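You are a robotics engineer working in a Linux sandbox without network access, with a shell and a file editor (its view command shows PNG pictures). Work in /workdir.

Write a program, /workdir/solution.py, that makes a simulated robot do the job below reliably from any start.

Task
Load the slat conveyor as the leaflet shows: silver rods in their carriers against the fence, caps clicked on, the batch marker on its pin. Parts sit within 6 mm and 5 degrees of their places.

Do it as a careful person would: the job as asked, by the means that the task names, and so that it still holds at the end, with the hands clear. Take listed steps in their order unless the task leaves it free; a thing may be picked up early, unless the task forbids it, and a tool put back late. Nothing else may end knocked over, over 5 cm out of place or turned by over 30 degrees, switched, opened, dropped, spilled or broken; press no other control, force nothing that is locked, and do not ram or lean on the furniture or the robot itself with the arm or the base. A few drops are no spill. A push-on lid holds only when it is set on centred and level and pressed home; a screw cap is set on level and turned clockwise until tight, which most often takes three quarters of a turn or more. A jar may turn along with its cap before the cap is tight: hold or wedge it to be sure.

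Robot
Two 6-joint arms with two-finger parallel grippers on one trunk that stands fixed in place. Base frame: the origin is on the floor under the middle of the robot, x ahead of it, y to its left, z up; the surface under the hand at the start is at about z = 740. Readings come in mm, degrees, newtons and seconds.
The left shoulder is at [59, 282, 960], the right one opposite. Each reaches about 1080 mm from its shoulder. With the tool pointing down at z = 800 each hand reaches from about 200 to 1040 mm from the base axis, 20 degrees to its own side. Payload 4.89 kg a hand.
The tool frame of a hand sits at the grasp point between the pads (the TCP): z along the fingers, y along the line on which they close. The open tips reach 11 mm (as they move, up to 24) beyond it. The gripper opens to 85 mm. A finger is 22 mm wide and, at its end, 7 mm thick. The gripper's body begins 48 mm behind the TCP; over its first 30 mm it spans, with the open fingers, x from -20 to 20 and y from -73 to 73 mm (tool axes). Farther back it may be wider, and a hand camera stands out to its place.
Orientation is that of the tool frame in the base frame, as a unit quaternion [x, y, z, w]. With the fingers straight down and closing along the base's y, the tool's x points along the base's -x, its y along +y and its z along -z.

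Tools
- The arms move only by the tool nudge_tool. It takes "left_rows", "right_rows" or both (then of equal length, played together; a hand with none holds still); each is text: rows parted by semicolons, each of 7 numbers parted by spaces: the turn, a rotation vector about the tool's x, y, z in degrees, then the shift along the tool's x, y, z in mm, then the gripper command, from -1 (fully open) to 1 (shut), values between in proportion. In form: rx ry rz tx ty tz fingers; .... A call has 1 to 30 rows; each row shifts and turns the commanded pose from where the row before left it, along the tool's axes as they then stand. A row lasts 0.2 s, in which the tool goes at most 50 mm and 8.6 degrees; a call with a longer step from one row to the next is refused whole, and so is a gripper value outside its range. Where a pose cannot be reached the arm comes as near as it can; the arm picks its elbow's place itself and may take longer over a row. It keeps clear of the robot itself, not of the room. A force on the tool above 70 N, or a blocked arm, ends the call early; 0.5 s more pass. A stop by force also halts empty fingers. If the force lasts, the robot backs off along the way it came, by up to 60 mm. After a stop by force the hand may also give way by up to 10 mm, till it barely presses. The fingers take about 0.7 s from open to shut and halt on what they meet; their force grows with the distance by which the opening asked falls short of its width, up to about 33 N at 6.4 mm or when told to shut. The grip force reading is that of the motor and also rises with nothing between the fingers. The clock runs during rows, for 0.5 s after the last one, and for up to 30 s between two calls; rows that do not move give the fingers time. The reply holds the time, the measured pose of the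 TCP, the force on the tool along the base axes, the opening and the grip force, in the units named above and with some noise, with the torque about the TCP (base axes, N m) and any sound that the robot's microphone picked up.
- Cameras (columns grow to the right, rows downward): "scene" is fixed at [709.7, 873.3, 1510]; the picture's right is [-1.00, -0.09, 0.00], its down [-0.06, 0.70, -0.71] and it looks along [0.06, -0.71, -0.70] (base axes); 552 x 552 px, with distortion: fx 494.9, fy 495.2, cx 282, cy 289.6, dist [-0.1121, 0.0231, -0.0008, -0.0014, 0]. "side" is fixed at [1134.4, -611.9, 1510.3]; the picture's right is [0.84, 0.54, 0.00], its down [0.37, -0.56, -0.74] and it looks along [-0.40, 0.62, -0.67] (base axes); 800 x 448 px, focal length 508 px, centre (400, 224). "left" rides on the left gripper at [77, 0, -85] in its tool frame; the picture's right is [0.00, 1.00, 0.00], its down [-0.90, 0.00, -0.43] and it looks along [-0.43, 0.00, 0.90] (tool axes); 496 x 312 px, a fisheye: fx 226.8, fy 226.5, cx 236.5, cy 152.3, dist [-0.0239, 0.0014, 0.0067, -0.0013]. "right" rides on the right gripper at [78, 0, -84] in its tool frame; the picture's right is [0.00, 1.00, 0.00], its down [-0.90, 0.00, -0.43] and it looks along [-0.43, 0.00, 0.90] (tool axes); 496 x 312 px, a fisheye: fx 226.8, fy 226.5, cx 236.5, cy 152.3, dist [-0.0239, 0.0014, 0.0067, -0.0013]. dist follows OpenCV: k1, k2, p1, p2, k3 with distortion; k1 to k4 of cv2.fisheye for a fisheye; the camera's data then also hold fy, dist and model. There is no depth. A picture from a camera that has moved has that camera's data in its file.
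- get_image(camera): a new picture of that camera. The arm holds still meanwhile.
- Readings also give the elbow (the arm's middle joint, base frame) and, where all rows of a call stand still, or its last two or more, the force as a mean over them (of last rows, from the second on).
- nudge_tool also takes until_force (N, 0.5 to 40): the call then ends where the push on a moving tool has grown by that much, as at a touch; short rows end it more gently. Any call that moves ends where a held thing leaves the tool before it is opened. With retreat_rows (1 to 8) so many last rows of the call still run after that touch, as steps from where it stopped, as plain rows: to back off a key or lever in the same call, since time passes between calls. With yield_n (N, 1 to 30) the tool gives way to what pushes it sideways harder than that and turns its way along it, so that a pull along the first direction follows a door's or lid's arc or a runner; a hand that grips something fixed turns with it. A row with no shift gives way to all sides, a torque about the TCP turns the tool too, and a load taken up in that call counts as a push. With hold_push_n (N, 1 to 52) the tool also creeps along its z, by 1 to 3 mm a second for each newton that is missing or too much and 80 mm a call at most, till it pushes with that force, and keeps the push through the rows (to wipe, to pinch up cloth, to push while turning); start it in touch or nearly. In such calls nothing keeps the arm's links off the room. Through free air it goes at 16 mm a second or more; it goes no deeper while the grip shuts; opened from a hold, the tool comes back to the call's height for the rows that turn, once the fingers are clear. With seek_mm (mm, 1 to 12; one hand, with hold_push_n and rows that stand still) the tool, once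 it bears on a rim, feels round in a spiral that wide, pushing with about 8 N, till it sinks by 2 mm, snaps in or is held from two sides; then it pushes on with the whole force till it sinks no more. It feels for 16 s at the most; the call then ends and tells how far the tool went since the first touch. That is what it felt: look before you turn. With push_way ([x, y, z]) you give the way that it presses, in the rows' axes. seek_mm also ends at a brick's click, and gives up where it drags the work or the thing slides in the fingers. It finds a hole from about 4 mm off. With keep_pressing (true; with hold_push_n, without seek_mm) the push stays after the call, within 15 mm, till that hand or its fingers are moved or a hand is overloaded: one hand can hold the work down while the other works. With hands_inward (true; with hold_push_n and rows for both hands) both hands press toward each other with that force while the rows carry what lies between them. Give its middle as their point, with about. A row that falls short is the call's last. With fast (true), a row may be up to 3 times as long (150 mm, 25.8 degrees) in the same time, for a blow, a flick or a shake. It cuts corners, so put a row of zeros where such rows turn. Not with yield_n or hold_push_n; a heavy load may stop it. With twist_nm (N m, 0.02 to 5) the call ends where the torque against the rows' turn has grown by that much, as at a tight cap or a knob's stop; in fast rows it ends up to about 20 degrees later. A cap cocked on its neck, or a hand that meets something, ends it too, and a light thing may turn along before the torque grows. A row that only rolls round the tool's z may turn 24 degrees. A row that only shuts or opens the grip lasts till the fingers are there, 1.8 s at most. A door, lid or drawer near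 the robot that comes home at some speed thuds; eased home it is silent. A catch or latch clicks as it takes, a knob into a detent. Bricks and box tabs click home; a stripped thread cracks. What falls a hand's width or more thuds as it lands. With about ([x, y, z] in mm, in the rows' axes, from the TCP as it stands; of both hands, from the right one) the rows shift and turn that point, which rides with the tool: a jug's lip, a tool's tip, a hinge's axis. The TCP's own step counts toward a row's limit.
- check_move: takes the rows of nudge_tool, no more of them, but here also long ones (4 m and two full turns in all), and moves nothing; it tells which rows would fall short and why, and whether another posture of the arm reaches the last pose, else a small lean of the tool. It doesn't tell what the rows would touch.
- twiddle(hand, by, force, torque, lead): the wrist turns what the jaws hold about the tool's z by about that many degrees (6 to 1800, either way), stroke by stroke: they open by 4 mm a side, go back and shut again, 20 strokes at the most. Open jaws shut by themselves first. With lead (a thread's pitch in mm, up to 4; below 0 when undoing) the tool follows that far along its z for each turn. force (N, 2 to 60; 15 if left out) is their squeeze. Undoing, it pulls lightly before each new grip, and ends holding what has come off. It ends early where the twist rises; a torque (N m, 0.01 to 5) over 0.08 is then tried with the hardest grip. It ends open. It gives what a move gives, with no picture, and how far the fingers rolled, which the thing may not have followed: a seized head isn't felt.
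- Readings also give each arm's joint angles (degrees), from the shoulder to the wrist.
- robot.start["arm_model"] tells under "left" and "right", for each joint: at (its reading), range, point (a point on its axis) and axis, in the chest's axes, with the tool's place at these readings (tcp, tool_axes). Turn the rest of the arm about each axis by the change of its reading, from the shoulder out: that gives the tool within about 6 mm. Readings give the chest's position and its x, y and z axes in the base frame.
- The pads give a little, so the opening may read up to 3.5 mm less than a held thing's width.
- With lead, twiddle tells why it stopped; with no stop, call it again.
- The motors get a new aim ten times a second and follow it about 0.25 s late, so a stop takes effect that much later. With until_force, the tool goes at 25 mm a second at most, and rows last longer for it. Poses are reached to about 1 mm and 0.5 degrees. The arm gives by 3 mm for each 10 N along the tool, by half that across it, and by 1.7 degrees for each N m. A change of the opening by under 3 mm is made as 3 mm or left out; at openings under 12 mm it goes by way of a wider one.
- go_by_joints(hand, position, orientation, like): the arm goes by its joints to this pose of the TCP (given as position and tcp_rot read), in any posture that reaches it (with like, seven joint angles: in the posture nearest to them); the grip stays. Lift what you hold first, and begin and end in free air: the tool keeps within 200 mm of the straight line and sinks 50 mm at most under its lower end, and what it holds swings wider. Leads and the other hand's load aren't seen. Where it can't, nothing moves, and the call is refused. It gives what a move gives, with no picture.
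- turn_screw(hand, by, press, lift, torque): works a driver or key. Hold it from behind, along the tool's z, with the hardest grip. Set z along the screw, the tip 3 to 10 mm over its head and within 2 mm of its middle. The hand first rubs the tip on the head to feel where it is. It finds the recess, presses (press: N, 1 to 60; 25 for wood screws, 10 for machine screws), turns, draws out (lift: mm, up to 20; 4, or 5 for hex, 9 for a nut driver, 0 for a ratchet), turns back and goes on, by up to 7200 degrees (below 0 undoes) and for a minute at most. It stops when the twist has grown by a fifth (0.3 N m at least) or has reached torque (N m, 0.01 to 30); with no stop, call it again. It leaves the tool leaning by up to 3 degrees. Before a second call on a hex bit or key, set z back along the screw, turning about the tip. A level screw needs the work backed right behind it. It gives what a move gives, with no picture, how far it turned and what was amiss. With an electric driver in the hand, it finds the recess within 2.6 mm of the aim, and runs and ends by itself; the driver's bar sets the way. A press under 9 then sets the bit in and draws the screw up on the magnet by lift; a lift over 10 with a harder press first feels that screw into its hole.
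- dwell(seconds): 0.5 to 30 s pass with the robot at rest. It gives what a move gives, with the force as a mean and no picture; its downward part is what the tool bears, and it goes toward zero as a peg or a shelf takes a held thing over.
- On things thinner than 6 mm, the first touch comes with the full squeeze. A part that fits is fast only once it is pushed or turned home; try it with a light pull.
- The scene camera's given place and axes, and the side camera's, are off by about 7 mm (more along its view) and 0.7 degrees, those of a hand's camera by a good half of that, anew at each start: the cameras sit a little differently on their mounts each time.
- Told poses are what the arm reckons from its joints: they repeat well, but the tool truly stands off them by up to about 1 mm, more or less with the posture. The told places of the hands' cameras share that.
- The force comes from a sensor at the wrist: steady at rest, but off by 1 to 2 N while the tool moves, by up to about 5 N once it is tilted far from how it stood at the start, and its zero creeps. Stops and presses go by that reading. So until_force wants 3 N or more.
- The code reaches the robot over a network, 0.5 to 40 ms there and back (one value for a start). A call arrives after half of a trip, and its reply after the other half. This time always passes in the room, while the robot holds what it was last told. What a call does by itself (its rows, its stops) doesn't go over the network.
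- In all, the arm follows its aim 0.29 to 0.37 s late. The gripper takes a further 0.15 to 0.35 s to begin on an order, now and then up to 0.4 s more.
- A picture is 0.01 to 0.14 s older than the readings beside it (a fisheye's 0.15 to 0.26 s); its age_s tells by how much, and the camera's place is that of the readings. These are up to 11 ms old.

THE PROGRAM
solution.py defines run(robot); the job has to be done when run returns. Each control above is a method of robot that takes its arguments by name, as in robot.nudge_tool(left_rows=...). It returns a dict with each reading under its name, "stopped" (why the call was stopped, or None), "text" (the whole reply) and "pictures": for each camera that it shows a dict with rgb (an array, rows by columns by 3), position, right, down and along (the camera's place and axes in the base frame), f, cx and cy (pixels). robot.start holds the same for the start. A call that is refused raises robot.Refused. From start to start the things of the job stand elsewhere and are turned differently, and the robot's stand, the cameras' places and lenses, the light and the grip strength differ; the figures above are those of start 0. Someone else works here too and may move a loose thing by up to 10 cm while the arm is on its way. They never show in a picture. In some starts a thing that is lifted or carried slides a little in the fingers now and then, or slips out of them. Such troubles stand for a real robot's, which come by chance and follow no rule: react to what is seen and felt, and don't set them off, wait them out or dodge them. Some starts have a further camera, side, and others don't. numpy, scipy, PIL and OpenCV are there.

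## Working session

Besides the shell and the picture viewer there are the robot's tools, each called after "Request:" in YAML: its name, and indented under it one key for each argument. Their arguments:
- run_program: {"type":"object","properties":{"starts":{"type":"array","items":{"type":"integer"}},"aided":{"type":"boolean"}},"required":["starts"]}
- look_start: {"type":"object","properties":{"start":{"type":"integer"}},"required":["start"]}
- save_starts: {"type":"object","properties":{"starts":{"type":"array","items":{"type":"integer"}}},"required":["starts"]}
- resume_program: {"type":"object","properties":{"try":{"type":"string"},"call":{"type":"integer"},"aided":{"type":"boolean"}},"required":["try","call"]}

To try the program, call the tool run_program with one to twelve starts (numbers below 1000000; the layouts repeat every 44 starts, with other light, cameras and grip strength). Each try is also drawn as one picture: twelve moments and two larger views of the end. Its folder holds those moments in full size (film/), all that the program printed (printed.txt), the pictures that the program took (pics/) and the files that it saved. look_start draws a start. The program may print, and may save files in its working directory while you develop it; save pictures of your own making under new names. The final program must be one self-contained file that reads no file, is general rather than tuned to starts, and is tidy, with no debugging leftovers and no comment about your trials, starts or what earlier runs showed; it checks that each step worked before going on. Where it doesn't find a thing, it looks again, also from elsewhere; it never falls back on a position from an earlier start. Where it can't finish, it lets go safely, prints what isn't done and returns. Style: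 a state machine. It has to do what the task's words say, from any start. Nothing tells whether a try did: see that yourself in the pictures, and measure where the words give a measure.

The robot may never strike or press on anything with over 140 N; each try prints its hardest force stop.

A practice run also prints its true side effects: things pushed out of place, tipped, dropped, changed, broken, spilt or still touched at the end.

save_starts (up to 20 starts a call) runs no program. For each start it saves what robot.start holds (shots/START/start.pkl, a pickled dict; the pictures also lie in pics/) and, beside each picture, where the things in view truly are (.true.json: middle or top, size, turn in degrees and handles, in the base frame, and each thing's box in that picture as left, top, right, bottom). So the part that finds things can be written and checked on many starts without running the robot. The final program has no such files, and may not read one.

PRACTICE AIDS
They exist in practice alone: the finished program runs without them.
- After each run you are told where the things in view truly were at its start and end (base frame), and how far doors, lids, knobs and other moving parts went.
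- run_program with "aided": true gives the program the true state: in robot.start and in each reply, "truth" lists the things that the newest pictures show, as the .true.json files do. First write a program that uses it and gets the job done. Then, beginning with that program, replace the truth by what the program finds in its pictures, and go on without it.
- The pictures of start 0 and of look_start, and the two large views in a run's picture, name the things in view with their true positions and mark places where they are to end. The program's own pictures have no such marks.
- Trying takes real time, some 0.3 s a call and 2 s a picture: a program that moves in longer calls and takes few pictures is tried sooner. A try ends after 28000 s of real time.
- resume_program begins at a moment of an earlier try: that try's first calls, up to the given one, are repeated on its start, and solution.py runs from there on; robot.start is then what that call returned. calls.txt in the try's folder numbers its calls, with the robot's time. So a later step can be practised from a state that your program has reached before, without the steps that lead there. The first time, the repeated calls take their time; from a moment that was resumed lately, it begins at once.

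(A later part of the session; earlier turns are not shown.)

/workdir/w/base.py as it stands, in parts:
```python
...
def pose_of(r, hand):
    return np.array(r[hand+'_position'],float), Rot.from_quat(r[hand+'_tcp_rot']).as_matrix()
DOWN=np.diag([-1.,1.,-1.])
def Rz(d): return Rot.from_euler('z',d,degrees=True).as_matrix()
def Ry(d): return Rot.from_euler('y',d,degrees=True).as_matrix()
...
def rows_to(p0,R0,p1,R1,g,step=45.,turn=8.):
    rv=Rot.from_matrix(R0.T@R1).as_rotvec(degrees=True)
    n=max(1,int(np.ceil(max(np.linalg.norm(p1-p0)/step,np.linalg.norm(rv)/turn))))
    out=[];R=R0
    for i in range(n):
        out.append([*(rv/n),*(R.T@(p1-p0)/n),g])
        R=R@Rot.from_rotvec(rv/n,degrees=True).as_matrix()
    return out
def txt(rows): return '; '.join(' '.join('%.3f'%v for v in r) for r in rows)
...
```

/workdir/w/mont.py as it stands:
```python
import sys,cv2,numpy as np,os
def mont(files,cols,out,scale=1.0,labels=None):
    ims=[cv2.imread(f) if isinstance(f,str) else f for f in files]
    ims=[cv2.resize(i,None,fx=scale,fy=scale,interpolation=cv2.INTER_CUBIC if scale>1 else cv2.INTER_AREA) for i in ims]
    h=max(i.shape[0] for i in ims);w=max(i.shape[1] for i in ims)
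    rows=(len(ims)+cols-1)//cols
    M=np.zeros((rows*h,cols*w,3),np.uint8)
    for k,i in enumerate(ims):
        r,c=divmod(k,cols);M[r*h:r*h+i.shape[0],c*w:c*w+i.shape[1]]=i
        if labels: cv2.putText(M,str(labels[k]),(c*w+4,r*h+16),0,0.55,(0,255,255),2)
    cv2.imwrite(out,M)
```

View /workdir/w/m1.png

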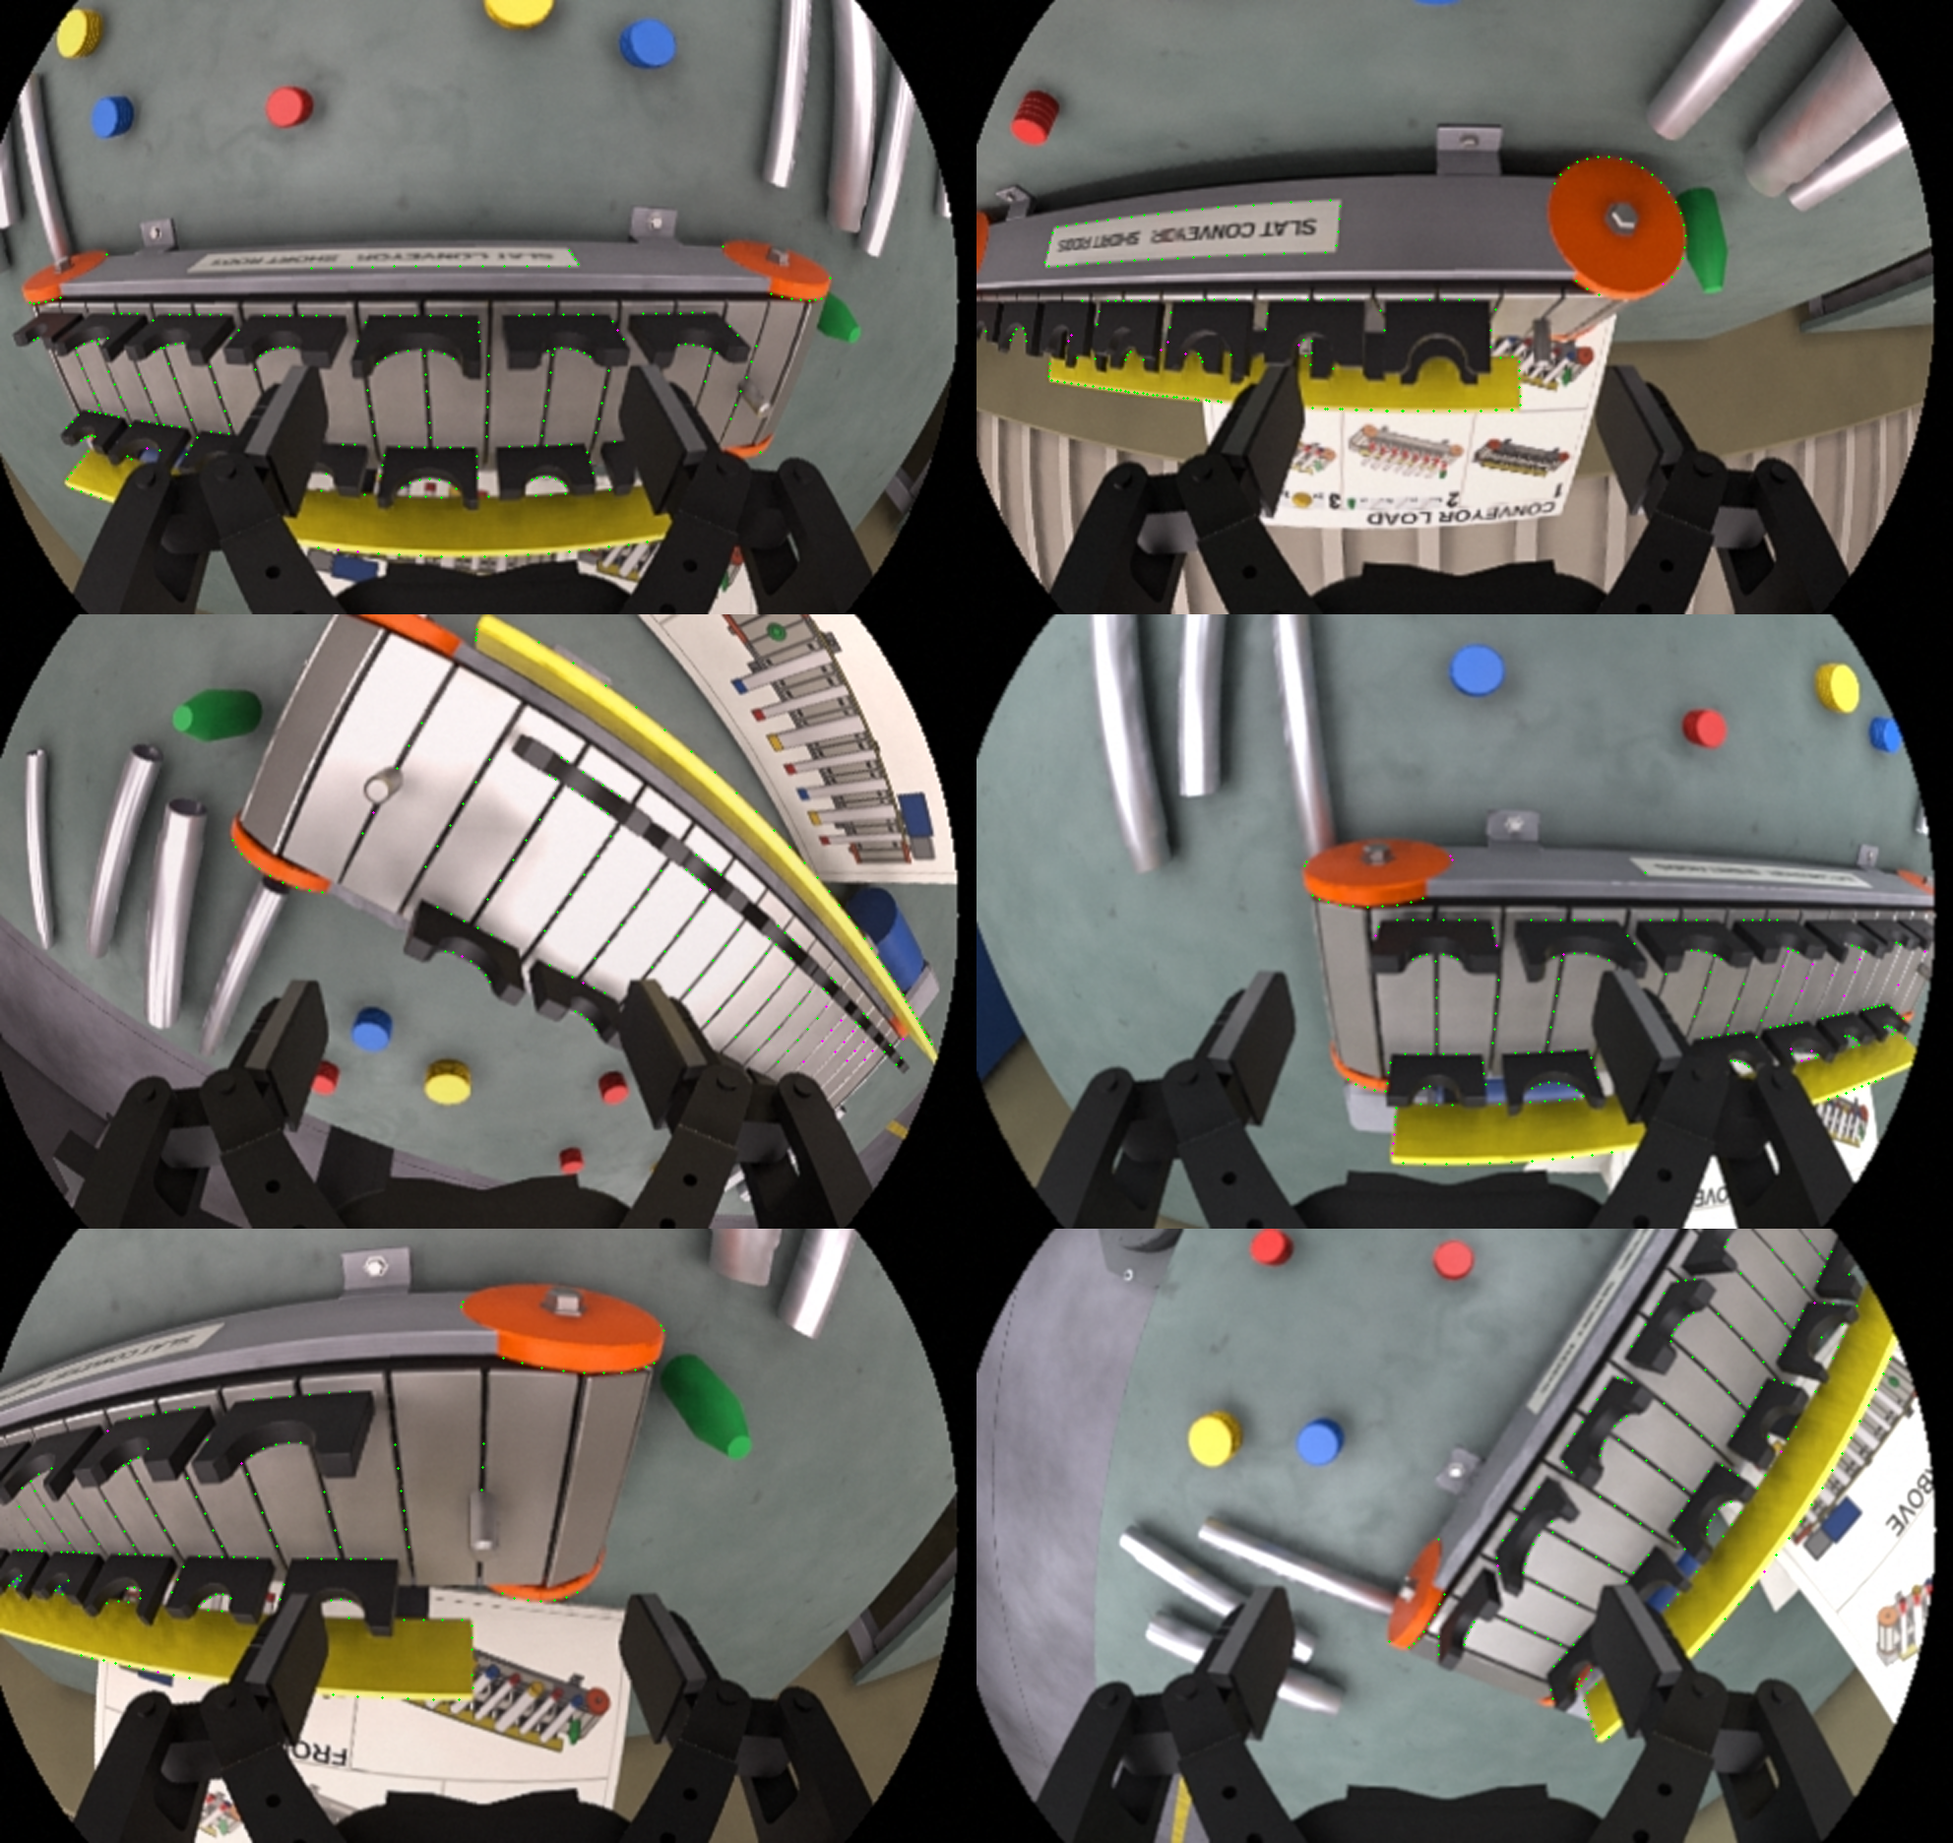

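```bash
cd /workdir/w; cat > base2.py <<'E'
class Bot2:
    def __init__(s,robot):
        s.r=robot; s.last=robot.start; s.g={'left':-1,'right':-1}; s.shots=[]
        s.cmd={h:pose_of(robot.start,h) for h in s.g}
    def pose(s,h): return pose_of(s.last,h)
    def call(s,h,rows,**kw):
        s.last=s.r.nudge_tool(**{h+'_rows':txt(rows)},**kw); return s.last
    def go(s,h,p,R=None,step=45.,turn=8.,wait=0,show=False,**kw):
        p0,R0=s.cmd[h]; p=np.array(p,float); R=R0 if R is None else R
        rows=rows_to(p0,R0,p,R,s.g[h],step,turn)+[[0]*6+[s.g[h]]]*wait
        s.cmd[h]=(p,R)
        while rows:
            r=s.call(h,rows[:30],**kw); rows=rows[30:]
            if r['stopped']: s.cmd[h]=s.pose(h); break
        p2,R2=s.pose(h)
        if np.linalg.norm(p2-p)>8: s.cmd[h]=s.pose(h)
        print('go',h,np.round(p,1),'err',np.round(p2-p,1),np.round(Rot.from_matrix(R2@R.T).as_rotvec(degrees=True),2),r['stopped'],r[h+'_force'],r[h+'_ft_torque'],r[h+'_width'],'t',r['time'],s.extra(r))
        return r
    def extra(s,r):
        return {k:v for k,v in r.items() if not k.startswith(('left_','right_','chest','left joints','right joints')) and k not in('time','text','stopped','pictures','truth')}
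    def grip(s,h,w):
        s.g[h]=g=1-2*w/85
        r=s.call(h,[[0,0,0,0,0,0,g]]); print('grip',w,r[h+'_width'],r[h+'_gripper_force'],r[h+'_force'],r['time'],s.extra(r)); return r
    def shot(s,c,name=None):
        r=s.r.get_image(camera=c); s.shots.append((name,c,r,s.last)); 
        return r
    def save(s): pickle.dump(s.shots,open('shots.pkl','wb'))
def tr(r,name,near):
    t=[x for x in r['truth'] if name in x['name']]
    t=min(t,key=lambda x:np.linalg.norm(np.array(x['centre'])-near)) if t else None
    return t
E
cat > ex3.py <<'E'
def run(robot):
    b=Bot2(robot);h='left'
    O=np.array([908.7,50.7,740])
    b.go('right',[500,-450,1100],DOWN)
    b.go(h,[690,50,800],DOWN,wait=2)
    for d in ([0,0,0],[0,0,0],[.5,0,0],[.5,0,0],[0,.5,0],[0,.5,0],[0,0,.5],[0,0,-.5],[0,0,-.5]):
        b.go(h,b.cmd[h][0]+d,wait=1)
    for w in (85,45,28):
        b.grip(h,w)
        b.go(h,[690,50,772],DOWN)
        r=b.go(h,[690,50,742],DOWN,step=3,until_force=4)
        print('touch',w,r[h+'_position'])
        b.go(h,[690,50,790],DOWN)
    print(r['text'])
    # rod
    c=np.array([715,302,750.]);ax=Rz(-5)@[1,0,0]
    R=Rz(-5)@Ry(-15)@DOWN
    g=c+ax*14
    tcp=g-R[:,2]*(24-5)
    b.go(h,tcp+[0,0,90],R);b.grip(h,42)
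    b.go(h,tcp,R,step=20,wait=2);b.shot(h,'rod_pre')
    b.grip(h,0)
    b.go(h,tcp+[0,0,130],R,wait=2);b.shot(h,'rod_up')
    R=Ry(-15)@DOWN
    g=O+[-18-4,87,91.5+10];tcp=g-R[:,2]*19
    b.go(h,tcp+[0,0,35],R,wait=2);b.shot(h,'rod_over')
    b.go(h,tcp+[0,0,8],R,step=15)
    b.go(h,tcp+[0,0,-4],R,step=2,until_force=4)
    print('z',b.pose(h)[0]-tcp)
    b.go(h,b.cmd[h][0]+[0,0,1],R,wait=2)
    b.go(h,b.cmd[h][0]+[10,0,0],R,step=2,until_force=4)
    print('x',b.pose(h)[0]-tcp)
    b.go(h,b.cmd[h][0],R,wait=2)
    b.grip(h,36)
    b.go(h,tcp+[0,0,70],R,wait=2);r=b.shot(h,'rod_left');print(tr(r,'thin',g))
    # cap
    c=np.array([664,209,749.]);R=Ry(22)@DOWN
    tip=c+[0,0,-9+6];tcp=tip-R[:,2]*24+[-2,0,0]
    b.go(h,tcp+[0,0,110],R);b.grip(h,45)
    b.go(h,tcp+[0,0,40],R,wait=2);b.shot(h,'cap_over')
    b.go(h,tcp,R,step=15,wait=2);b.shot(h,'cap_pre')
    b.grip(h,0)
    p,Rm=b.pose(h);off=Rm.T@(c-p);print('off',off)
    b.go(h,tcp+[0,0,100],R,wait=2);b.shot(h,'cap_up')
    R=Ry(-90)@R
    mouth=O+[-122,87,101.5]
    def at(dx): return mouth+[dx-9,0,0]-R@off
    b.go(h,at(-40),R,wait=2);r=b.shot(h,'cap_far');b.shot('scene','s');print(tr(r,'red',mouth))
    b.go(h,at(-5),R,step=10,wait=2);r=b.shot(h,'cap_near');print(tr(r,'red',mouth))
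    for dx in range(0,26,2):
        r=b.go(h,at(dx),R,wait=2)
        if dx%6==0: r2=b.shot(h,'cap_%d'%dx);print(tr(r2,'red',mouth),tr(r2,'thin',mouth))
        if r[h+'_force'][0]<-35: break
    b.go(h,b.cmd[h][0]-[5,0,0],R)
    b.grip(h,40)
    b.go(h,at(-40),R,wait=2);r=b.shot(h,'cap_done');print(tr(r,'red',mouth),tr(r,'thin',mouth))
    b.go(h,[750,200,950],DOWN)
    # marker
    c=np.array([889,360,771.]);R=Ry(-20)@DOWN
    tip=c+[0,0,-8];tcp=tip-R[:,2]*23
    b.go(h,tcp+[0,0,100],R);b.grip(h,55)
    b.go(h,tcp,R,step=20,wait=2);b.shot(h,'mk_pre')
    b.grip(h,0)
    p,Rm=b.pose(h);off=Rm.T@(c-p)
    b.go(h,tcp+[0,0,130],R,wait=2)
    tcp=O+[0,203,75.3+31]-R@off
    b.go(h,tcp+[0,0,35],R,wait=2);b.shot(h,'mk_over')
    b.go(h,tcp+[0,0,-4],R,step=2,until_force=6)
    print('z',b.pose(h)[0]-tcp)
    r=b.shot(h,'mk_down');print(tr(r,'marker',tcp))
    b.grip(h,55)
    b.go(h,tcp+[0,0,80],R,wait=2);r=b.shot(h,'mk_done');print(tr(r,'marker',tcp))
    b.save()
E
cat base.py base2.py ex3.py > ../solution.py
```

```text
(no output)
```

Request:
run_program:
  starts: [0]
  aided: true

```text
start 0: the program ran to its end; ended at 109 s after 90 calls; force stops 0; side effects: none; picture: runs/005_start0/film.png
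truly, at the start (base frame, mm): medium silver rod middle [720.0, -284.0, 752.0], turned -95.0 degrees; thin silver rod middle [711.0, 522.0, 750.0], turned -80.0 degrees; thick silver rod middle [736.0, 360.0, 756.0], turned 94.0 degrees; thin silver rod middle [788.0, -225.0, 750.0], turned 95.0 degrees; medium silver rod middle [754.0, 423.0, 752.0], turned -97.0 degrees; thick silver rod middle [764.0, -344.0, 756.0], turned 95.0 degrees; thin silver rod middle [715.0, 302.0, 750.0], turned -95.0 degrees; batch marker middle [889.0, 360.0, 771.0], turned -72.0 degrees; blue rod cap middle [734.0, 196.0, 749.0], turned 105.0 degrees; red rod cap middle [770.0, 3.0, 749.0], turned -161.0 degrees; yellow rod cap middle [684.0, -165.0, 749.0], turned 45.0 degrees; red rod cap middle [664.0, 209.0, 749.0], turned -9.0 degrees; blue rod cap middle [753.0, -133.0, 749.0], turned -115.0 degrees; yellow rod cap middle [715.0, 125.0, 749.0], turned 29.0 degrees; red rod cap middle [668.0, -36.0, 749.0], turned 85.0 degrees
truly, at the end (base frame, mm): medium silver rod middle [720.0, -284.0, 752.0], turned -95.0 degrees; thin silver rod middle [711.0, 522.0, 750.0], turned -80.0 degrees; thick silver rod middle [736.0, 360.0, 756.0], turned 94.0 degrees; thin silver rod middle [788.0, -225.0, 750.0], turned 95.0 degrees; medium silver rod middle [754.0, 423.0, 752.0], turned -97.0 degrees; thick silver rod middle [764.0, -344.0, 756.0], turned 95.0 degrees; thin silver rod middle [876.0, 137.0, 841.0], turned -90.0 degrees; batch marker middle [908.0, 253.0, 846.0], turned -73.0 degrees; blue rod cap middle [734.0, 196.0, 749.0], turned 105.0 degrees; red rod cap middle [770.0, 3.0, 749.0], turned -161.0 degrees; yellow rod cap middle [684.0, -165.0, 749.0], turned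 45.0 degrees; red rod cap middle [787.0, 136.0, 841.0], turned -103.0 degrees; blue rod cap middle [753.0, -133.0, 749.0], turned -115.0 degrees; yellow rod cap middle [715.0, 125.0, 749.0], turned 29.0 degrees; red rod cap middle [668.0, -36.0, 749.0], turned 85.0 degrees; leaflet middle [1137.0, 159.0, 873.0], turned -104.0 degrees
ap', 'centre': [787.0, 135.0, 840.0], 'size': [22.0, 22.0, 18.0], 'yaw': -107.0, 'tilt': 94, 'foot_top_z': [827.0, 854.0]} {'name': 'thin silver rod', 'centre': [876.0, 136.0, 841.0], 'size': [20.0, 20.0, 180.0], 'yaw': -89.0, 'tilt': 90, 'foot_top_z': [831.0, 851.0]}
go left [778.4 136.1 848.4] err [ 4.5  0.3 -0.3] [-0.16  0.43 -0.38] None [-16.6, -1.3, 1.4] [0.1, 0.36, 0.2] 21.6 t 84.0 {}
grip 40 40.5 0.0 [-0.9, -1.2, 1.0] 86.6 {}
go left [719.4 136.1 848.4] err [8.9 1.  0.1] [-0.16  0.02 -0.38] None [0.0, -1.7, 1.8] [0.15, 0.19, 0.27] 40.5 t 88.1 {}
{'name': 'red rod cap', 'centre': [787.0, 136.0, 841.0], 'size': [22.0, 22.0, 18.0], 'yaw': -103.0, 'tilt': 93, 'foot_top_z': [827.0, 854.0]} {'name': 'thin silver rod', 'centre': [876.0, 137.0, 841.0], 'size': [20.0, 20.0, 180.0], 'yaw': -90.0, 'tilt': 90, 'foot_top_z': [831.0, 851.0]}
go left [750. 200. 950.] err [-1.   0.  -0.3] [ 0.   -0.34  0.  ] None [0.3, -0.8, -0.5] [0.12, 0.05, -0.03] 40.5 t 90.7 {}
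go left [881.1 360.  884.6] err [-1.1  0.7 -0.3] [-0.23 -0.15 -0.04] None [-0.5, -1.2, 0.2] [0.16, -0.07, 0.07] 40.5 t 92.4 {}
grip 55 55.6 0.0 [-0.4, -1.2, 0.3] 93.7 {}
go left [881.1 360.  784.6] err [0.3 1.2 3.6] [-0.81 -0.28 -0.03] None [0.3, 0.6, 7.2] [-0.32, 0.13, 0.04] 55.6 t 95.8 {}
grip 0 27.6 32.8 [-0.3, -0.6, 0.7] 98.0 {}
go left [881.1 360.  914.6] err [-1.2  0.7  0.1] [-0.04 -0.04  0.23] None [-0.1, -0.9, -0.2] [0.14, 0.0, 0.04] 27.6 t 99.7 {}
go left [900.3 254.2 894.6] err [-0.8  0.4 -0.4] [-0.06 -0.28  0.34] None [0.0, -0.3, 0.2] [0.04, 0.05, 0.0] 27.6 t 101.4 {}
go left [900.3 254.2 855.6] err [-1.  -0.3  3.9] [-0.04 -0.28  0.23] stopped in row 20 (left hand): the force on the tool changed by as much as was asked; the commanded pose now lies on the row's line, as far along as the tool got [-0.5, -1.6, 1.7] [0.05, -0.02, 0.0] 27.6 t 106.4 {'stopped in row 20 (left hand)': "the force on the tool changed by as much as was asked; the commanded pose now lies on the row's line, as far along as the tool got"}
z [-1.01034401 -0.32382317 -0.10561091]
{'name': 'batch marker', 'centre': [908.0, 254.0, 846.0], 'size': [28.0, 28.0, 62.0], 'yaw': -73.0, 'tilt': 0, 'foot_top_z': [815.0, 877.0]}
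grip 55 55.6 0.0 [-0.6, -0.8, 1.0] 107.8 {}
go left [900.3 254.2 939.6] err [ 0.4  0.7 -0.4] [-0.09  0.19 -0.13] None [-0.3, -0.6, 0.1] [0.08, -0.03, 0.02] 55.6 t 109.3 {}
{'name': 'batch marker', 'centre': [908.0, 253.0, 846.0], 'size': [28.0, 28.0, 62.0], 'yaw': -73.0, 'tilt': 0, 'foot_top_z': [815.0, 877.0]}
```

```bash
cd /workdir; cat runs/005_start0/printed.txt | cut -c1-420
```

```text
go right [ 500. -450. 1100.] err [-0.3  0.5 -0.4] [ 0.   -0.23  0.  ] None [-0.3, -0.1, 0.1] [0.02, -0.05, 0.0] 85.3 t 1.5 {}
go left [690.  50. 800.] err [-0.2  0.7 -0.4] [ 0.   -0.11  0.  ] None [-0.2, -0.1, 0.0] [0.02, -0.01, 0.0] 85.3 t 4.4 {}
go left [690.  50. 800.] err [-0.2  0.8 -0.3] [ 0.   -0.11  0.  ] None [0.0, -0.1, 0.1] [0.02, 0.03, 0.0] 85.3 t 5.5 {}
go left [690.  50. 800.] err [-0.2  0.8 -0.3] [ 0.   -0.11  0.  ] None [-0.1, 0.1, 0.1] [0.0, 0.02, -0.01] 85.3 t 6.7 {}
go left [690.5  50.  800. ] err [ 0.   0.7 -0.1] [ 0.   -0.11  0.  ] None [0.2, -0.4, 0.4] [0.06, 0.04, 0.0] 85.3 t 7.8 {}
go left [691.  50. 800.] err [-0.5  0.7 -0.1] [ 0.   -0.11  0.  ] None [0.3, -0.1, 0.3] [0.03, 0.05, 0.0] 85.3 t 8.9 {}
go left [691.   50.5 800. ] err [-0.5  0.2 -0.1] [ 0.   -0.11  0.  ] None [0.1, -0.3, 0.1] [0.06, 0.02, 0.0] 85.3 t 10.0 {}
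go left [691.  51. 800.] err [-0.3  0.7 -0.3] [ 0.   -0.11  0.  ] None [0.0, 0.1, 0.0] [0.0, -0.01, -0.02] 85.3 t 11.1 {}
go left [691.   51.  800.5] err [-0.4  0.7 -0.8] [ 0.   -0.11  0.  ] None [-0.1, -0.1, 0.2] [0.01, -0.02, -0.03] 85.3 t 12.2 {}
go left [691.  51. 800.] err [-0.4  0.7 -0.3] [ 0.   -0.11  0.  ] None [0.1, -0.2, 0.2] [0.04, 0.01, -0.02] 85.3 t 13.3 {}
go left [691.   51.  799.5] err [-0.4  0.7  0.2] [ 0.   -0.11  0.  ] None [0.0, -0.2, 0.3] [0.03, 0.0, -0.02] 85.3 t 14.4 {}
grip 85 85.3 0.1 [0.1, -0.1, 0.1] 15.3 {}
go left [690.  50. 772.] err [0.2 0.3 0. ] [ 0.   -0.11  0.  ] None [0.0, -0.4, 0.1] [0.06, 0.0, 0.02] 85.3 t 16.2 {}
go left [690.  50. 742.] err [0.2 0.3 9.8] [ 0.   -0.11  0.  ] stopped in row 9 (left hand): the force on the tool changed by as much as was asked; the commanded pose now lies on the row's line, as far along as the tool got [0.1, -0.4, 1.2] [0.08, -0.01, 0.01] 85.3 t 18.6 {'stopped in row 9 (left hand)': "the force on the tool changed by as much as was asked; the commanded pose now lies on the row's line, as far alon
touch 85 [690.2, 50.3, 751.8]
go left [690.  50. 790.] err [-0.2  0.5 -0.2] [ 0.   -0.11  0.  ] None [-0.1, -0.1, -0.3] [0.02, -0.02, -0.03] 85.3 t 19.5 {}
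grip 45 45.2 0.0 [-0.1, -0.4, -0.2] 21.0 {}
go left [690.  50. 772.] err [0.  0.2 0.4] [ 0.   -0.11  0.  ] None [-0.1, -0.3, 0.0] [0.06, -0.01, 0.0] 45.2 t 21.9 {}
go left [690.  50. 742.] err [ 0.2  0.2 20.9] [ 0.   -0.11  0.  ] stopped in row 5 (left hand): the force on the tool changed by as much as was asked; the commanded pose now lies on the row's line, as far along as the tool got [-0.3, -0.9, 1.3] [0.13, 0.03, 0.01] 45.2 t 23.6 {'stopped in row 5 (left hand)': "the force on the tool changed by as much as was asked; the commanded pose now lies on the row's line, as far a
touch 45 [690.2, 50.2, 762.9]
go left [690.  50. 790.] err [-0.5  0.1  0. ] [-0.11  0.11  0.  ] None [-0.1, -0.4, -0.1] [0.06, -0.02, -0.04] 45.2 t 24.5 {}
grip 28 28.4 0.0 [0.2, -0.5, 0.1] 25.8 {}
go left [690.  50. 772.] err [-0.6 -0.1  0.2] [-0.11  0.11  0.  ] None [-0.2, -0.6, 0.3] [0.09, -0.02, -0.01] 28.4 t 26.7 {}
go left [690.  50. 742.] err [-0.9 -0.4 22.6] [-0.11  0.11  0.  ] stopped in row 5 (left hand): the force on the tool changed by as much as was asked; the commanded pose now lies on the row's line, as far along as the tool got [0.1, -0.3, 1.3] [0.09, 0.01, 0.0] 28.4 t 28.2 {'stopped in row 5 (left hand)': "the force on the tool changed by as much as was asked; the commanded pose now lies on the row's line, as far alo
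touch 28 [689.1, 49.6, 764.6]
go left [690.  50. 790.] err [-0.2  0.  -0.4] [-0.11  0.11  0.  ] None [-0.3, -0.9, -0.1] [0.12, -0.05, -0.01] 28.4 t 29.1 {}
time: 28.2
left_position: [689.1, 49.6, 764.6]
left_tcp_rot: [0.0, 1.0, -0.001, -0.001]
left_force: [0.1, -0.3, 1.3]
left_ft_torque: [0.09, 0.01, 0.0]
left_width: 28.4
left_gripper_force: 0.9
left_joint angles: [19.9, 47.0, 0.0, 81.4, 128.3, 89.9, 19.9]
left_elbow: [349.9, 308.0, 1250.1]
right_position: [500.1, -449.3, 1099.6]
right_tcp_rot: [0.0, 1.0, -0.001, 0.0]
right_force: [0.0, -0.4, 0.4]
right_ft_torque: [0.05, 0.0, 0.0]
right_width: 85.3
right_gripper_force: 0.2
right_joint angles: [-21.4, -9.5, 0.0, 105.0, 95.6, 90.1, -21.5]
right_elbow: [-2.9, -388.1, 1379.0]
left joints allow a turn about the tool's z of: [190.0, -150.0]
chest position: [0.0, -0.1, 960.1]
chest axes: [[1.0, 0.0, 0.0], [0.0, 1.0, 0.0], [0.0, 0.0, 1.0]]
stopped in row 5 (left hand): the force on the tool changed by as much as was asked; the commanded pose now lies on the row's line, as far along as the tool got
go left [724.  301.2 858.4] err [0.2 0.6 0.6] [ 0.19 -0.08  0.05] None [-0.7, -1.3, 0.0] [0.18, -0.11, 0.04] 28.4 t 31.1 {}
grip 42 42.4 0.0 [-0.3, -0.7, 0.4] 32.5 {}
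go left [724.  301.2 768.4] err [-0.2 -0.   0.6] [ 0.07 -0.08  0.04] None [-0.3, -0.7, 1.0] [0.13, 0.02, 0.02] 42.4 t 34.6 {}
grip 0 20.0 32.6 [0.0, -0.5, 1.0] 36.1 {}
go left [724.  301.2 898.4] err [ 0.4 -0.   0.3] [ 0.07 -0.08  0.04] None [-0.1, -0.2, -0.2] [0.04, -0.01, -0.03] 20.0 t 37.8 {}
go left [881.8 137.7 894.9] err [-0.2 -0.3 -0.6] [ 0.24  0.18 -0.08] None [-0.6, -0.4, -0.1] [0.06, -0.06, 0.0] 20.0 t 40.2 {}
go left [881.8 137.7 867.9] err [ 0.1  0.4 -0.4] [ 0.24  0.18 -0.08] None [-0.6, -0.8, 0.3] [0.11, -0.07, 0.03] 20.0 t 41.4 {}
go left [881.8 137.7 855.9] err [0.6 0.2 4.5] [ 0.24  0.07 -0.08] stopped in row 6 (left hand): the force on the tool changed by as much as was asked; the commanded pose now lies on the row's line, as far along as the tool got [-0.6, -0.4, 1.8] [0.06, -0.08, 0.04] 20.0 t 43.3 {'stopped in row 6 (left hand)': "the force on the tool changed by as much as was asked; the commanded pose now lies on the row's line, as far 
z [0.61756186 0.2        0.5474093 ]
go left [882.4 137.9 861.4] err [-0.1  0.1 -0.1] [ 0.24  0.18 -0.08] None [-0.3, -0.5, 0.2] [0.07, -0.01, 0.04] 20.0 t 44.6 {}
go left [892.4 137.9 861.4] err [-7.3  0.1  0.1] [ 0.24  0.18 -0.08] stopped in row 4 (left hand): the force on the tool changed by as much as was asked; the commanded pose now lies on the row's line, as far along as the tool got [-1.5, -0.5, 0.3] [0.05, -0.03, 0.01] 20.0 t 45.9 {'stopped in row 4 (left hand)': "the force on the tool changed by as much as was asked; the commanded pose now lies on the row's line, as f
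x [3.31756186 0.3        1.6474093 ]
go left [885.1 138.  861.5] err [-0.2  0.  -0.2] [-0.26 -0.17  0.2 ] None [-0.4, -0.9, 0.7] [0.09, 0.01, 0.01] 20.0 t 47.2 {}
grip 36 36.0 0.0 [-0.1, -0.8, 1.1] 48.5 {}
go left [881.8 137.7 929.9] err [-0.4  0.2 -0.4] [-0.26 -0.17  0.2 ] None [-0.1, -0.4, 0.1] [0.07, 0.01, -0.01] 36.0 t 50.1 {}
{'name': 'thin silver rod', 'centre': [876.0, 137.0, 841.0], 'size': [20.0, 20.0, 180.0], 'yaw': -90.0, 'tilt': 90, 'foot_top_z': [831.0, 851.0]}
go left [671.  209.  878.3] err [ 0.  -0.6 -0.5] [-0.27 -0.44  0.4 ] None [0.8, -0.6, -0.6] [0.09, 0.13, -0.03] 36.0 t 52.0 {}
grip 45 44.8 0.0 [0.7, -0.2, -0.6] 53.3 {}
go left [671.  209.  808.3] err [-0.4 -0.5 -1.4] [-0.27  0.15  0.4 ] None [0.6, -0.3, 0.0] [0.02, 0.07, -0.02] 44.8 t 54.8 {}
go left [671.  209.  768.3] err [-0.1 -1.6 -1.5] [-0.27  0.15  0.4 ] None [0.3, -0.6, 0.1] [0.07, 0.01, -0.02] 44.8 t 56.6 {}
grip 0 22.0 33.0 [0.5, 0.0, 1.4] 58.6 {}
off [-0.42295478  1.63594711 19.57766039]
go left [671.  209.  868.3] err [-0.6 -0.7 -1.8] [-0.27  0.15  0.4 ] None [0.6, -0.9, -0.4] [0.14, 0.1, -0.08] 22.0 t 60.3 {}
go left [719.4 136.1 848.4] err [-0.2 -0.8 -1.1] [-0.32  0.17  0.06] None [-0.8, -1.2, 1.6] [0.08, 0.15, 0.2] 22.0 t 63.9 {}
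{'name': 'red rod cap', 'centre': [736.0, 135.0, 839.0], 'size': [22.0, 22.0, 18.0], 'yaw': -92.0, 'tilt': 90, 'foot_top_z': [827.0, 852.0]}
go left [754.4 136.1 848.4] err [-0.4 -0.9 -1. ] [-0.41  0.17 -0.  ] None [-0.8, -1.5, 1.7] [0.11, 0.13, 0.24] 22.0 t 65.9 {}
{'name': 'red rod cap', 'centre': [771.0, 135.0, 839.0], 'size': [22.0, 22.0, 18.0], 'yaw': -92.0, 'tilt': 90, 'foot_top_z': [827.0, 852.0]}
go left [759.4 136.1 848.4] err [-0.3 -0.6 -1. ] [-0.41  0.17 -0.  ] None [-1.2, -1.6, 1.2] [0.12, 0.04, 0.25] 22.0 t 67.2 {}
{'name': 'red rod cap', 'centre': [776.0, 135.0, 839.0], 'size': [22.0, 22.0, 18.0], 'yaw': -92.0, 'tilt': 90, 'foot_top_z': [827.0, 852.0]} {'name': 'thin silver rod', 'centre': [876.0, 137.0, 841.0], 'size': [20.0, 20.0, 180.0], 'yaw': -90.0, 'tilt': 90, 'foot_top_z': [831.0, 851.0]}
go left [761.4 136.1 848.4] err [-1.4 -0.4 -0.9] [-0.32  0.17  0.06] None [-4.4, -1.3, 1.6] [0.11, 0.08, 0.25] 22.0 t 68.6 {}
go left [763.4 136.1 848.4] err [-3.5 -1.4 -0.8] [-0.29  0.17  0.22] None [-9.1, -0.6, 2.1] [0.09, 0.16, 0.28] 22.0 t 69.9 {}
go left [765.4 136.1 848.4] err [-5.4 -1.3 -0.9] [-0.19  0.02  0.29] None [-14.5, -0.1, 1.5] [0.07, 0.22, 0.28] 22.0 t 71.2 {}
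{'name': 'red rod cap', 'centre': [777.0, 135.0, 839.0], 'size': [22.0, 22.0, 18.0], 'yaw': -92.0, 'tilt': 90, 'foot_top_z': [827.0, 852.0]} {'name': 'thin silver rod', 'centre': [876.0, 137.0, 841.0], 'size': [20.0, 20.0, 180.0], 'yaw': -90.0, 'tilt': 90, 'foot_top_z': [831.0, 851.0]}
go left [767.4 136.1 848.4] err [-7.2 -1.2 -0.9] [-0.19  0.02  0.29] None [-19.7, -0.4, 1.7] [0.07, 0.21, 0.32] 22.0 t 72.5 {}
go left [769.4 136.1 848.4] err [-8.7 -1.4 -1.2] [-0.16  0.02  0.44] None [-25.3, 0.0, 1.6] [0.07, 0.22, 0.38] 22.0 t 73.8 {}
go left [771.4 136.1 848.4] err [ 1.4  0.2 -0.5] [-0.06  0.59 -0.32] None [-23.9, -1.2, 0.2] [0.1, 0.45, 0.24] 22.0 t 75.2 {}
{'name': 'red rod cap', 'centre': [783.0, 136.0, 840.0], 'size': [22.0, 22.0, 18.0], 'yaw': -129.0, 'tilt': 100, 'foot_top_z': [826.0, 854.0]} {'name': 'thin silver rod', 'centre': [876.0, 137.0, 841.0], 'size': [20.0, 20.0, 180.0], 'yaw': -89.0, 'tilt': 90, 'foot_top_z': [831.0, 851.0]}
go left [773.4 136.1 848.4] err [-0.3  0.  -0.5] [-0.06  0.75 -0.32] None [-25.9, -0.9, 0.1] [0.1, 0.46, 0.24] 22.0 t 76.5 {}
go left [775.4 136.1 848.4] err [-1.8 -0.5 -0.2] [-0.06  0.59 -0.32] None [-30.4, -1.0, 0.2] [0.1, 0.41, 0.25] 22.0 t 77.8 {}
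go left [777.4 136.1 848.4] err [-2.4 -0.7 -0.4] [ 0.    0.59 -0.41] None [-33.7, -0.2, 1.0] [0.12, 0.42, 0.26] 22.0 t 79.1 {}
{'name': 'red rod cap', 'centre': [784.0, 135.0, 840.0], 'size': [22.0, 22.0, 18.0], 'yaw': -121.0, 'tilt': 98, 'foot_top_z': [826.0, 855.0]} {'name': 'thin silver rod', 'centre': [876.0, 136.0, 841.0], 'size': [20.0, 20.0, 180.0], 'yaw': -89.0, 'tilt': 90, 'foot_top_z': [831.0, 851.0]}
go left [779.4 136.1 848.4] err [-2.6 -0.7 -0.5] [-0.06  0.43 -0.32] None [-33.6, 0.0, 0.9] [0.1, 0.33, 0.21] 21.6 t 80.5 {}
go left [781.4 136.1 848.4] err [-1.7 -0.6 -0. ] [-0.06  0.43 -0.32] None [-33.2, -0.4, 0.9] [0.14, 0.4, 0.3] 21.6 t 81.8 {}
go left [783.4 136.1 848.4] err [-0.7 -0.8 -0.4] [-0.06  0.43 -0.32] None [-30.5, -0.7, 1.3] [0.11, 0.4, 0.28] 21.6 t 83.1 {}
{'name': 'red rod cap', 'centre': [787.0, 135.0, 840.0], 'size': [22.0, 22.0, 18.0], 'yaw': -107.0, 'tilt': 94, 'foot_top_z': [827.0, 854.0]} {'name': 'thin silver rod', 'centre': [876.0, 136.0, 841.0], 'size': [20.0, 20.0, 180.0], 'yaw': -89.0, 'tilt': 90, 'foot_top_z': [831.0, 851.0]}
go left [778.4 136.1 848.4] err [ 4.5  0.3 -0.3] [-0.16  0.43 -0.38] None [-16.6, -1.3, 1.4] [0.1, 0.36, 0.2] 21.6 t 84.0 {}
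grip 40 40.5 0.0 [-0.9, -1.2, 1.0] 86.6 {}
go left [719.4 136.1 848.4] err [8.9 1.  0.1] [-0.16  0.02 -0.38] None [0.0, -1.7, 1.8] [0.15, 0.19, 0.27] 40.5 t 88.1 {}
{'name': 'red rod cap', 'centre': [787.0, 136.0, 841.0], 'size': [22.0, 22.0, 18.0], 'yaw': -103.0, 'tilt': 93, 'foot_top_z': [827.0, 854.0]} {'name': 'thin silver rod', 'centre': [876.0, 137.0, 841.0], 'size': [20.0, 20.0, 180.0], 'yaw': -90.0, 'tilt': 90, 'foot_top_z': [831.0, 851.0]}
go left [750. 200. 950.] err [-1.   0.  -0.3] [ 0.   -0.34  0.  ] None [0.3, -0.8, -0.5] [0.12, 0.05, -0.03] 40.5 t 90.7 {}
go left [881.1 360.  884.6] err [-1.1  0.7 -0.3] [-0.23 -0.15 -0.04] None [-0.5, -1.2, 0.2] [0.16, -0.07, 0.07] 40.5 t 92.4 {}
grip 55 55.6 0.0 [-0.4, -1.2, 0.3] 93.7 {}
go left [881.1 360.  784.6] err [0.3 1.2 3.6] [-0.81 -0.28 -0.03] None [0.3, 0.6, 7.2] [-0.32, 0.13, 0.04] 55.6 t 95.8 {}
grip 0 27.6 32.8 [-0.3, -0.6, 0.7] 98.0 {}
go left [881.1 360.  914.6] err [-1.2  0.7  0.1] [-0.04 -0.04  0.23] None [-0.1, -0.9, -0.2] [0.14, 0.0, 0.04] 27.6 t 99.7 {}
go left [900.3 254.2 894.6] err [-0.8  0.4 -0.4] [-0.06 -0.28  0.34] None [0.0, -0.3, 0.2] [0.04, 0.05, 0.0] 27.6 t 101.4 {}
go left [900.3 254.2 855.6] err [-1.  -0.3  3.9] [-0.04 -0.28  0.23] stopped in row 20 (left hand): the force on the tool changed by as much as was asked; the commanded pose now lies on the row's line, as far along as the tool got [-0.5, -1.6, 1.7] [0.05, -0.02, 0.0] 27.6 t 106.4 {'stopped in row 20 (left hand)': "the force on the tool changed by as much as was asked; the commanded pose now lies on the row's line, as
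z [-1.01034401 -0.32382317 -0.10561091]
{'name': 'batch marker', 'centre': [908.0, 254.0, 846.0], 'size': [28.0, 28.0, 62.0], 'yaw': -73.0, 'tilt': 0, 'foot_top_z': [815.0, 877.0]}
grip 55 55.6 0.0 [-0.6, -0.8, 1.0] 107.8 {}
go left [900.3 254.2 939.6] err [ 0.4  0.7 -0.4] [-0.09  0.19 -0.13] None [-0.3, -0.6, 0.1] [0.08, -0.03, 0.02] 55.6 t 109.3 {}
{'name': 'batch marker', 'centre': [908.0, 253.0, 846.0], 'size': [28.0, 28.0, 62.0], 'yaw': -73.0, 'tilt': 0, 'foot_top_z': [815.0, 877.0]}
```

```bash
cd /workdir/w; cat > sh.py <<'E'
import sys
from geo import *
from mont import *
S=pickle.load(open(sys.argv[1]+'/shots.pkl','rb'))
sel=sys.argv[3:]
S=[s for s in S if (not sel or any(s[0].startswith(x) for x in sel)) and s[1] in('left','right')]
sc=float(sys.argv[2])
mont([s[2]['pictures'][s[1]]['rgb'][::-1,::-1,::-1][20:250,110:400].copy() for s in S],int(2000/(290*sc)),'m1.png',sc,[s[0] for s in S])
E
python3 sh.py ../runs/005_start0 1.7
```

```text
(no output)
```

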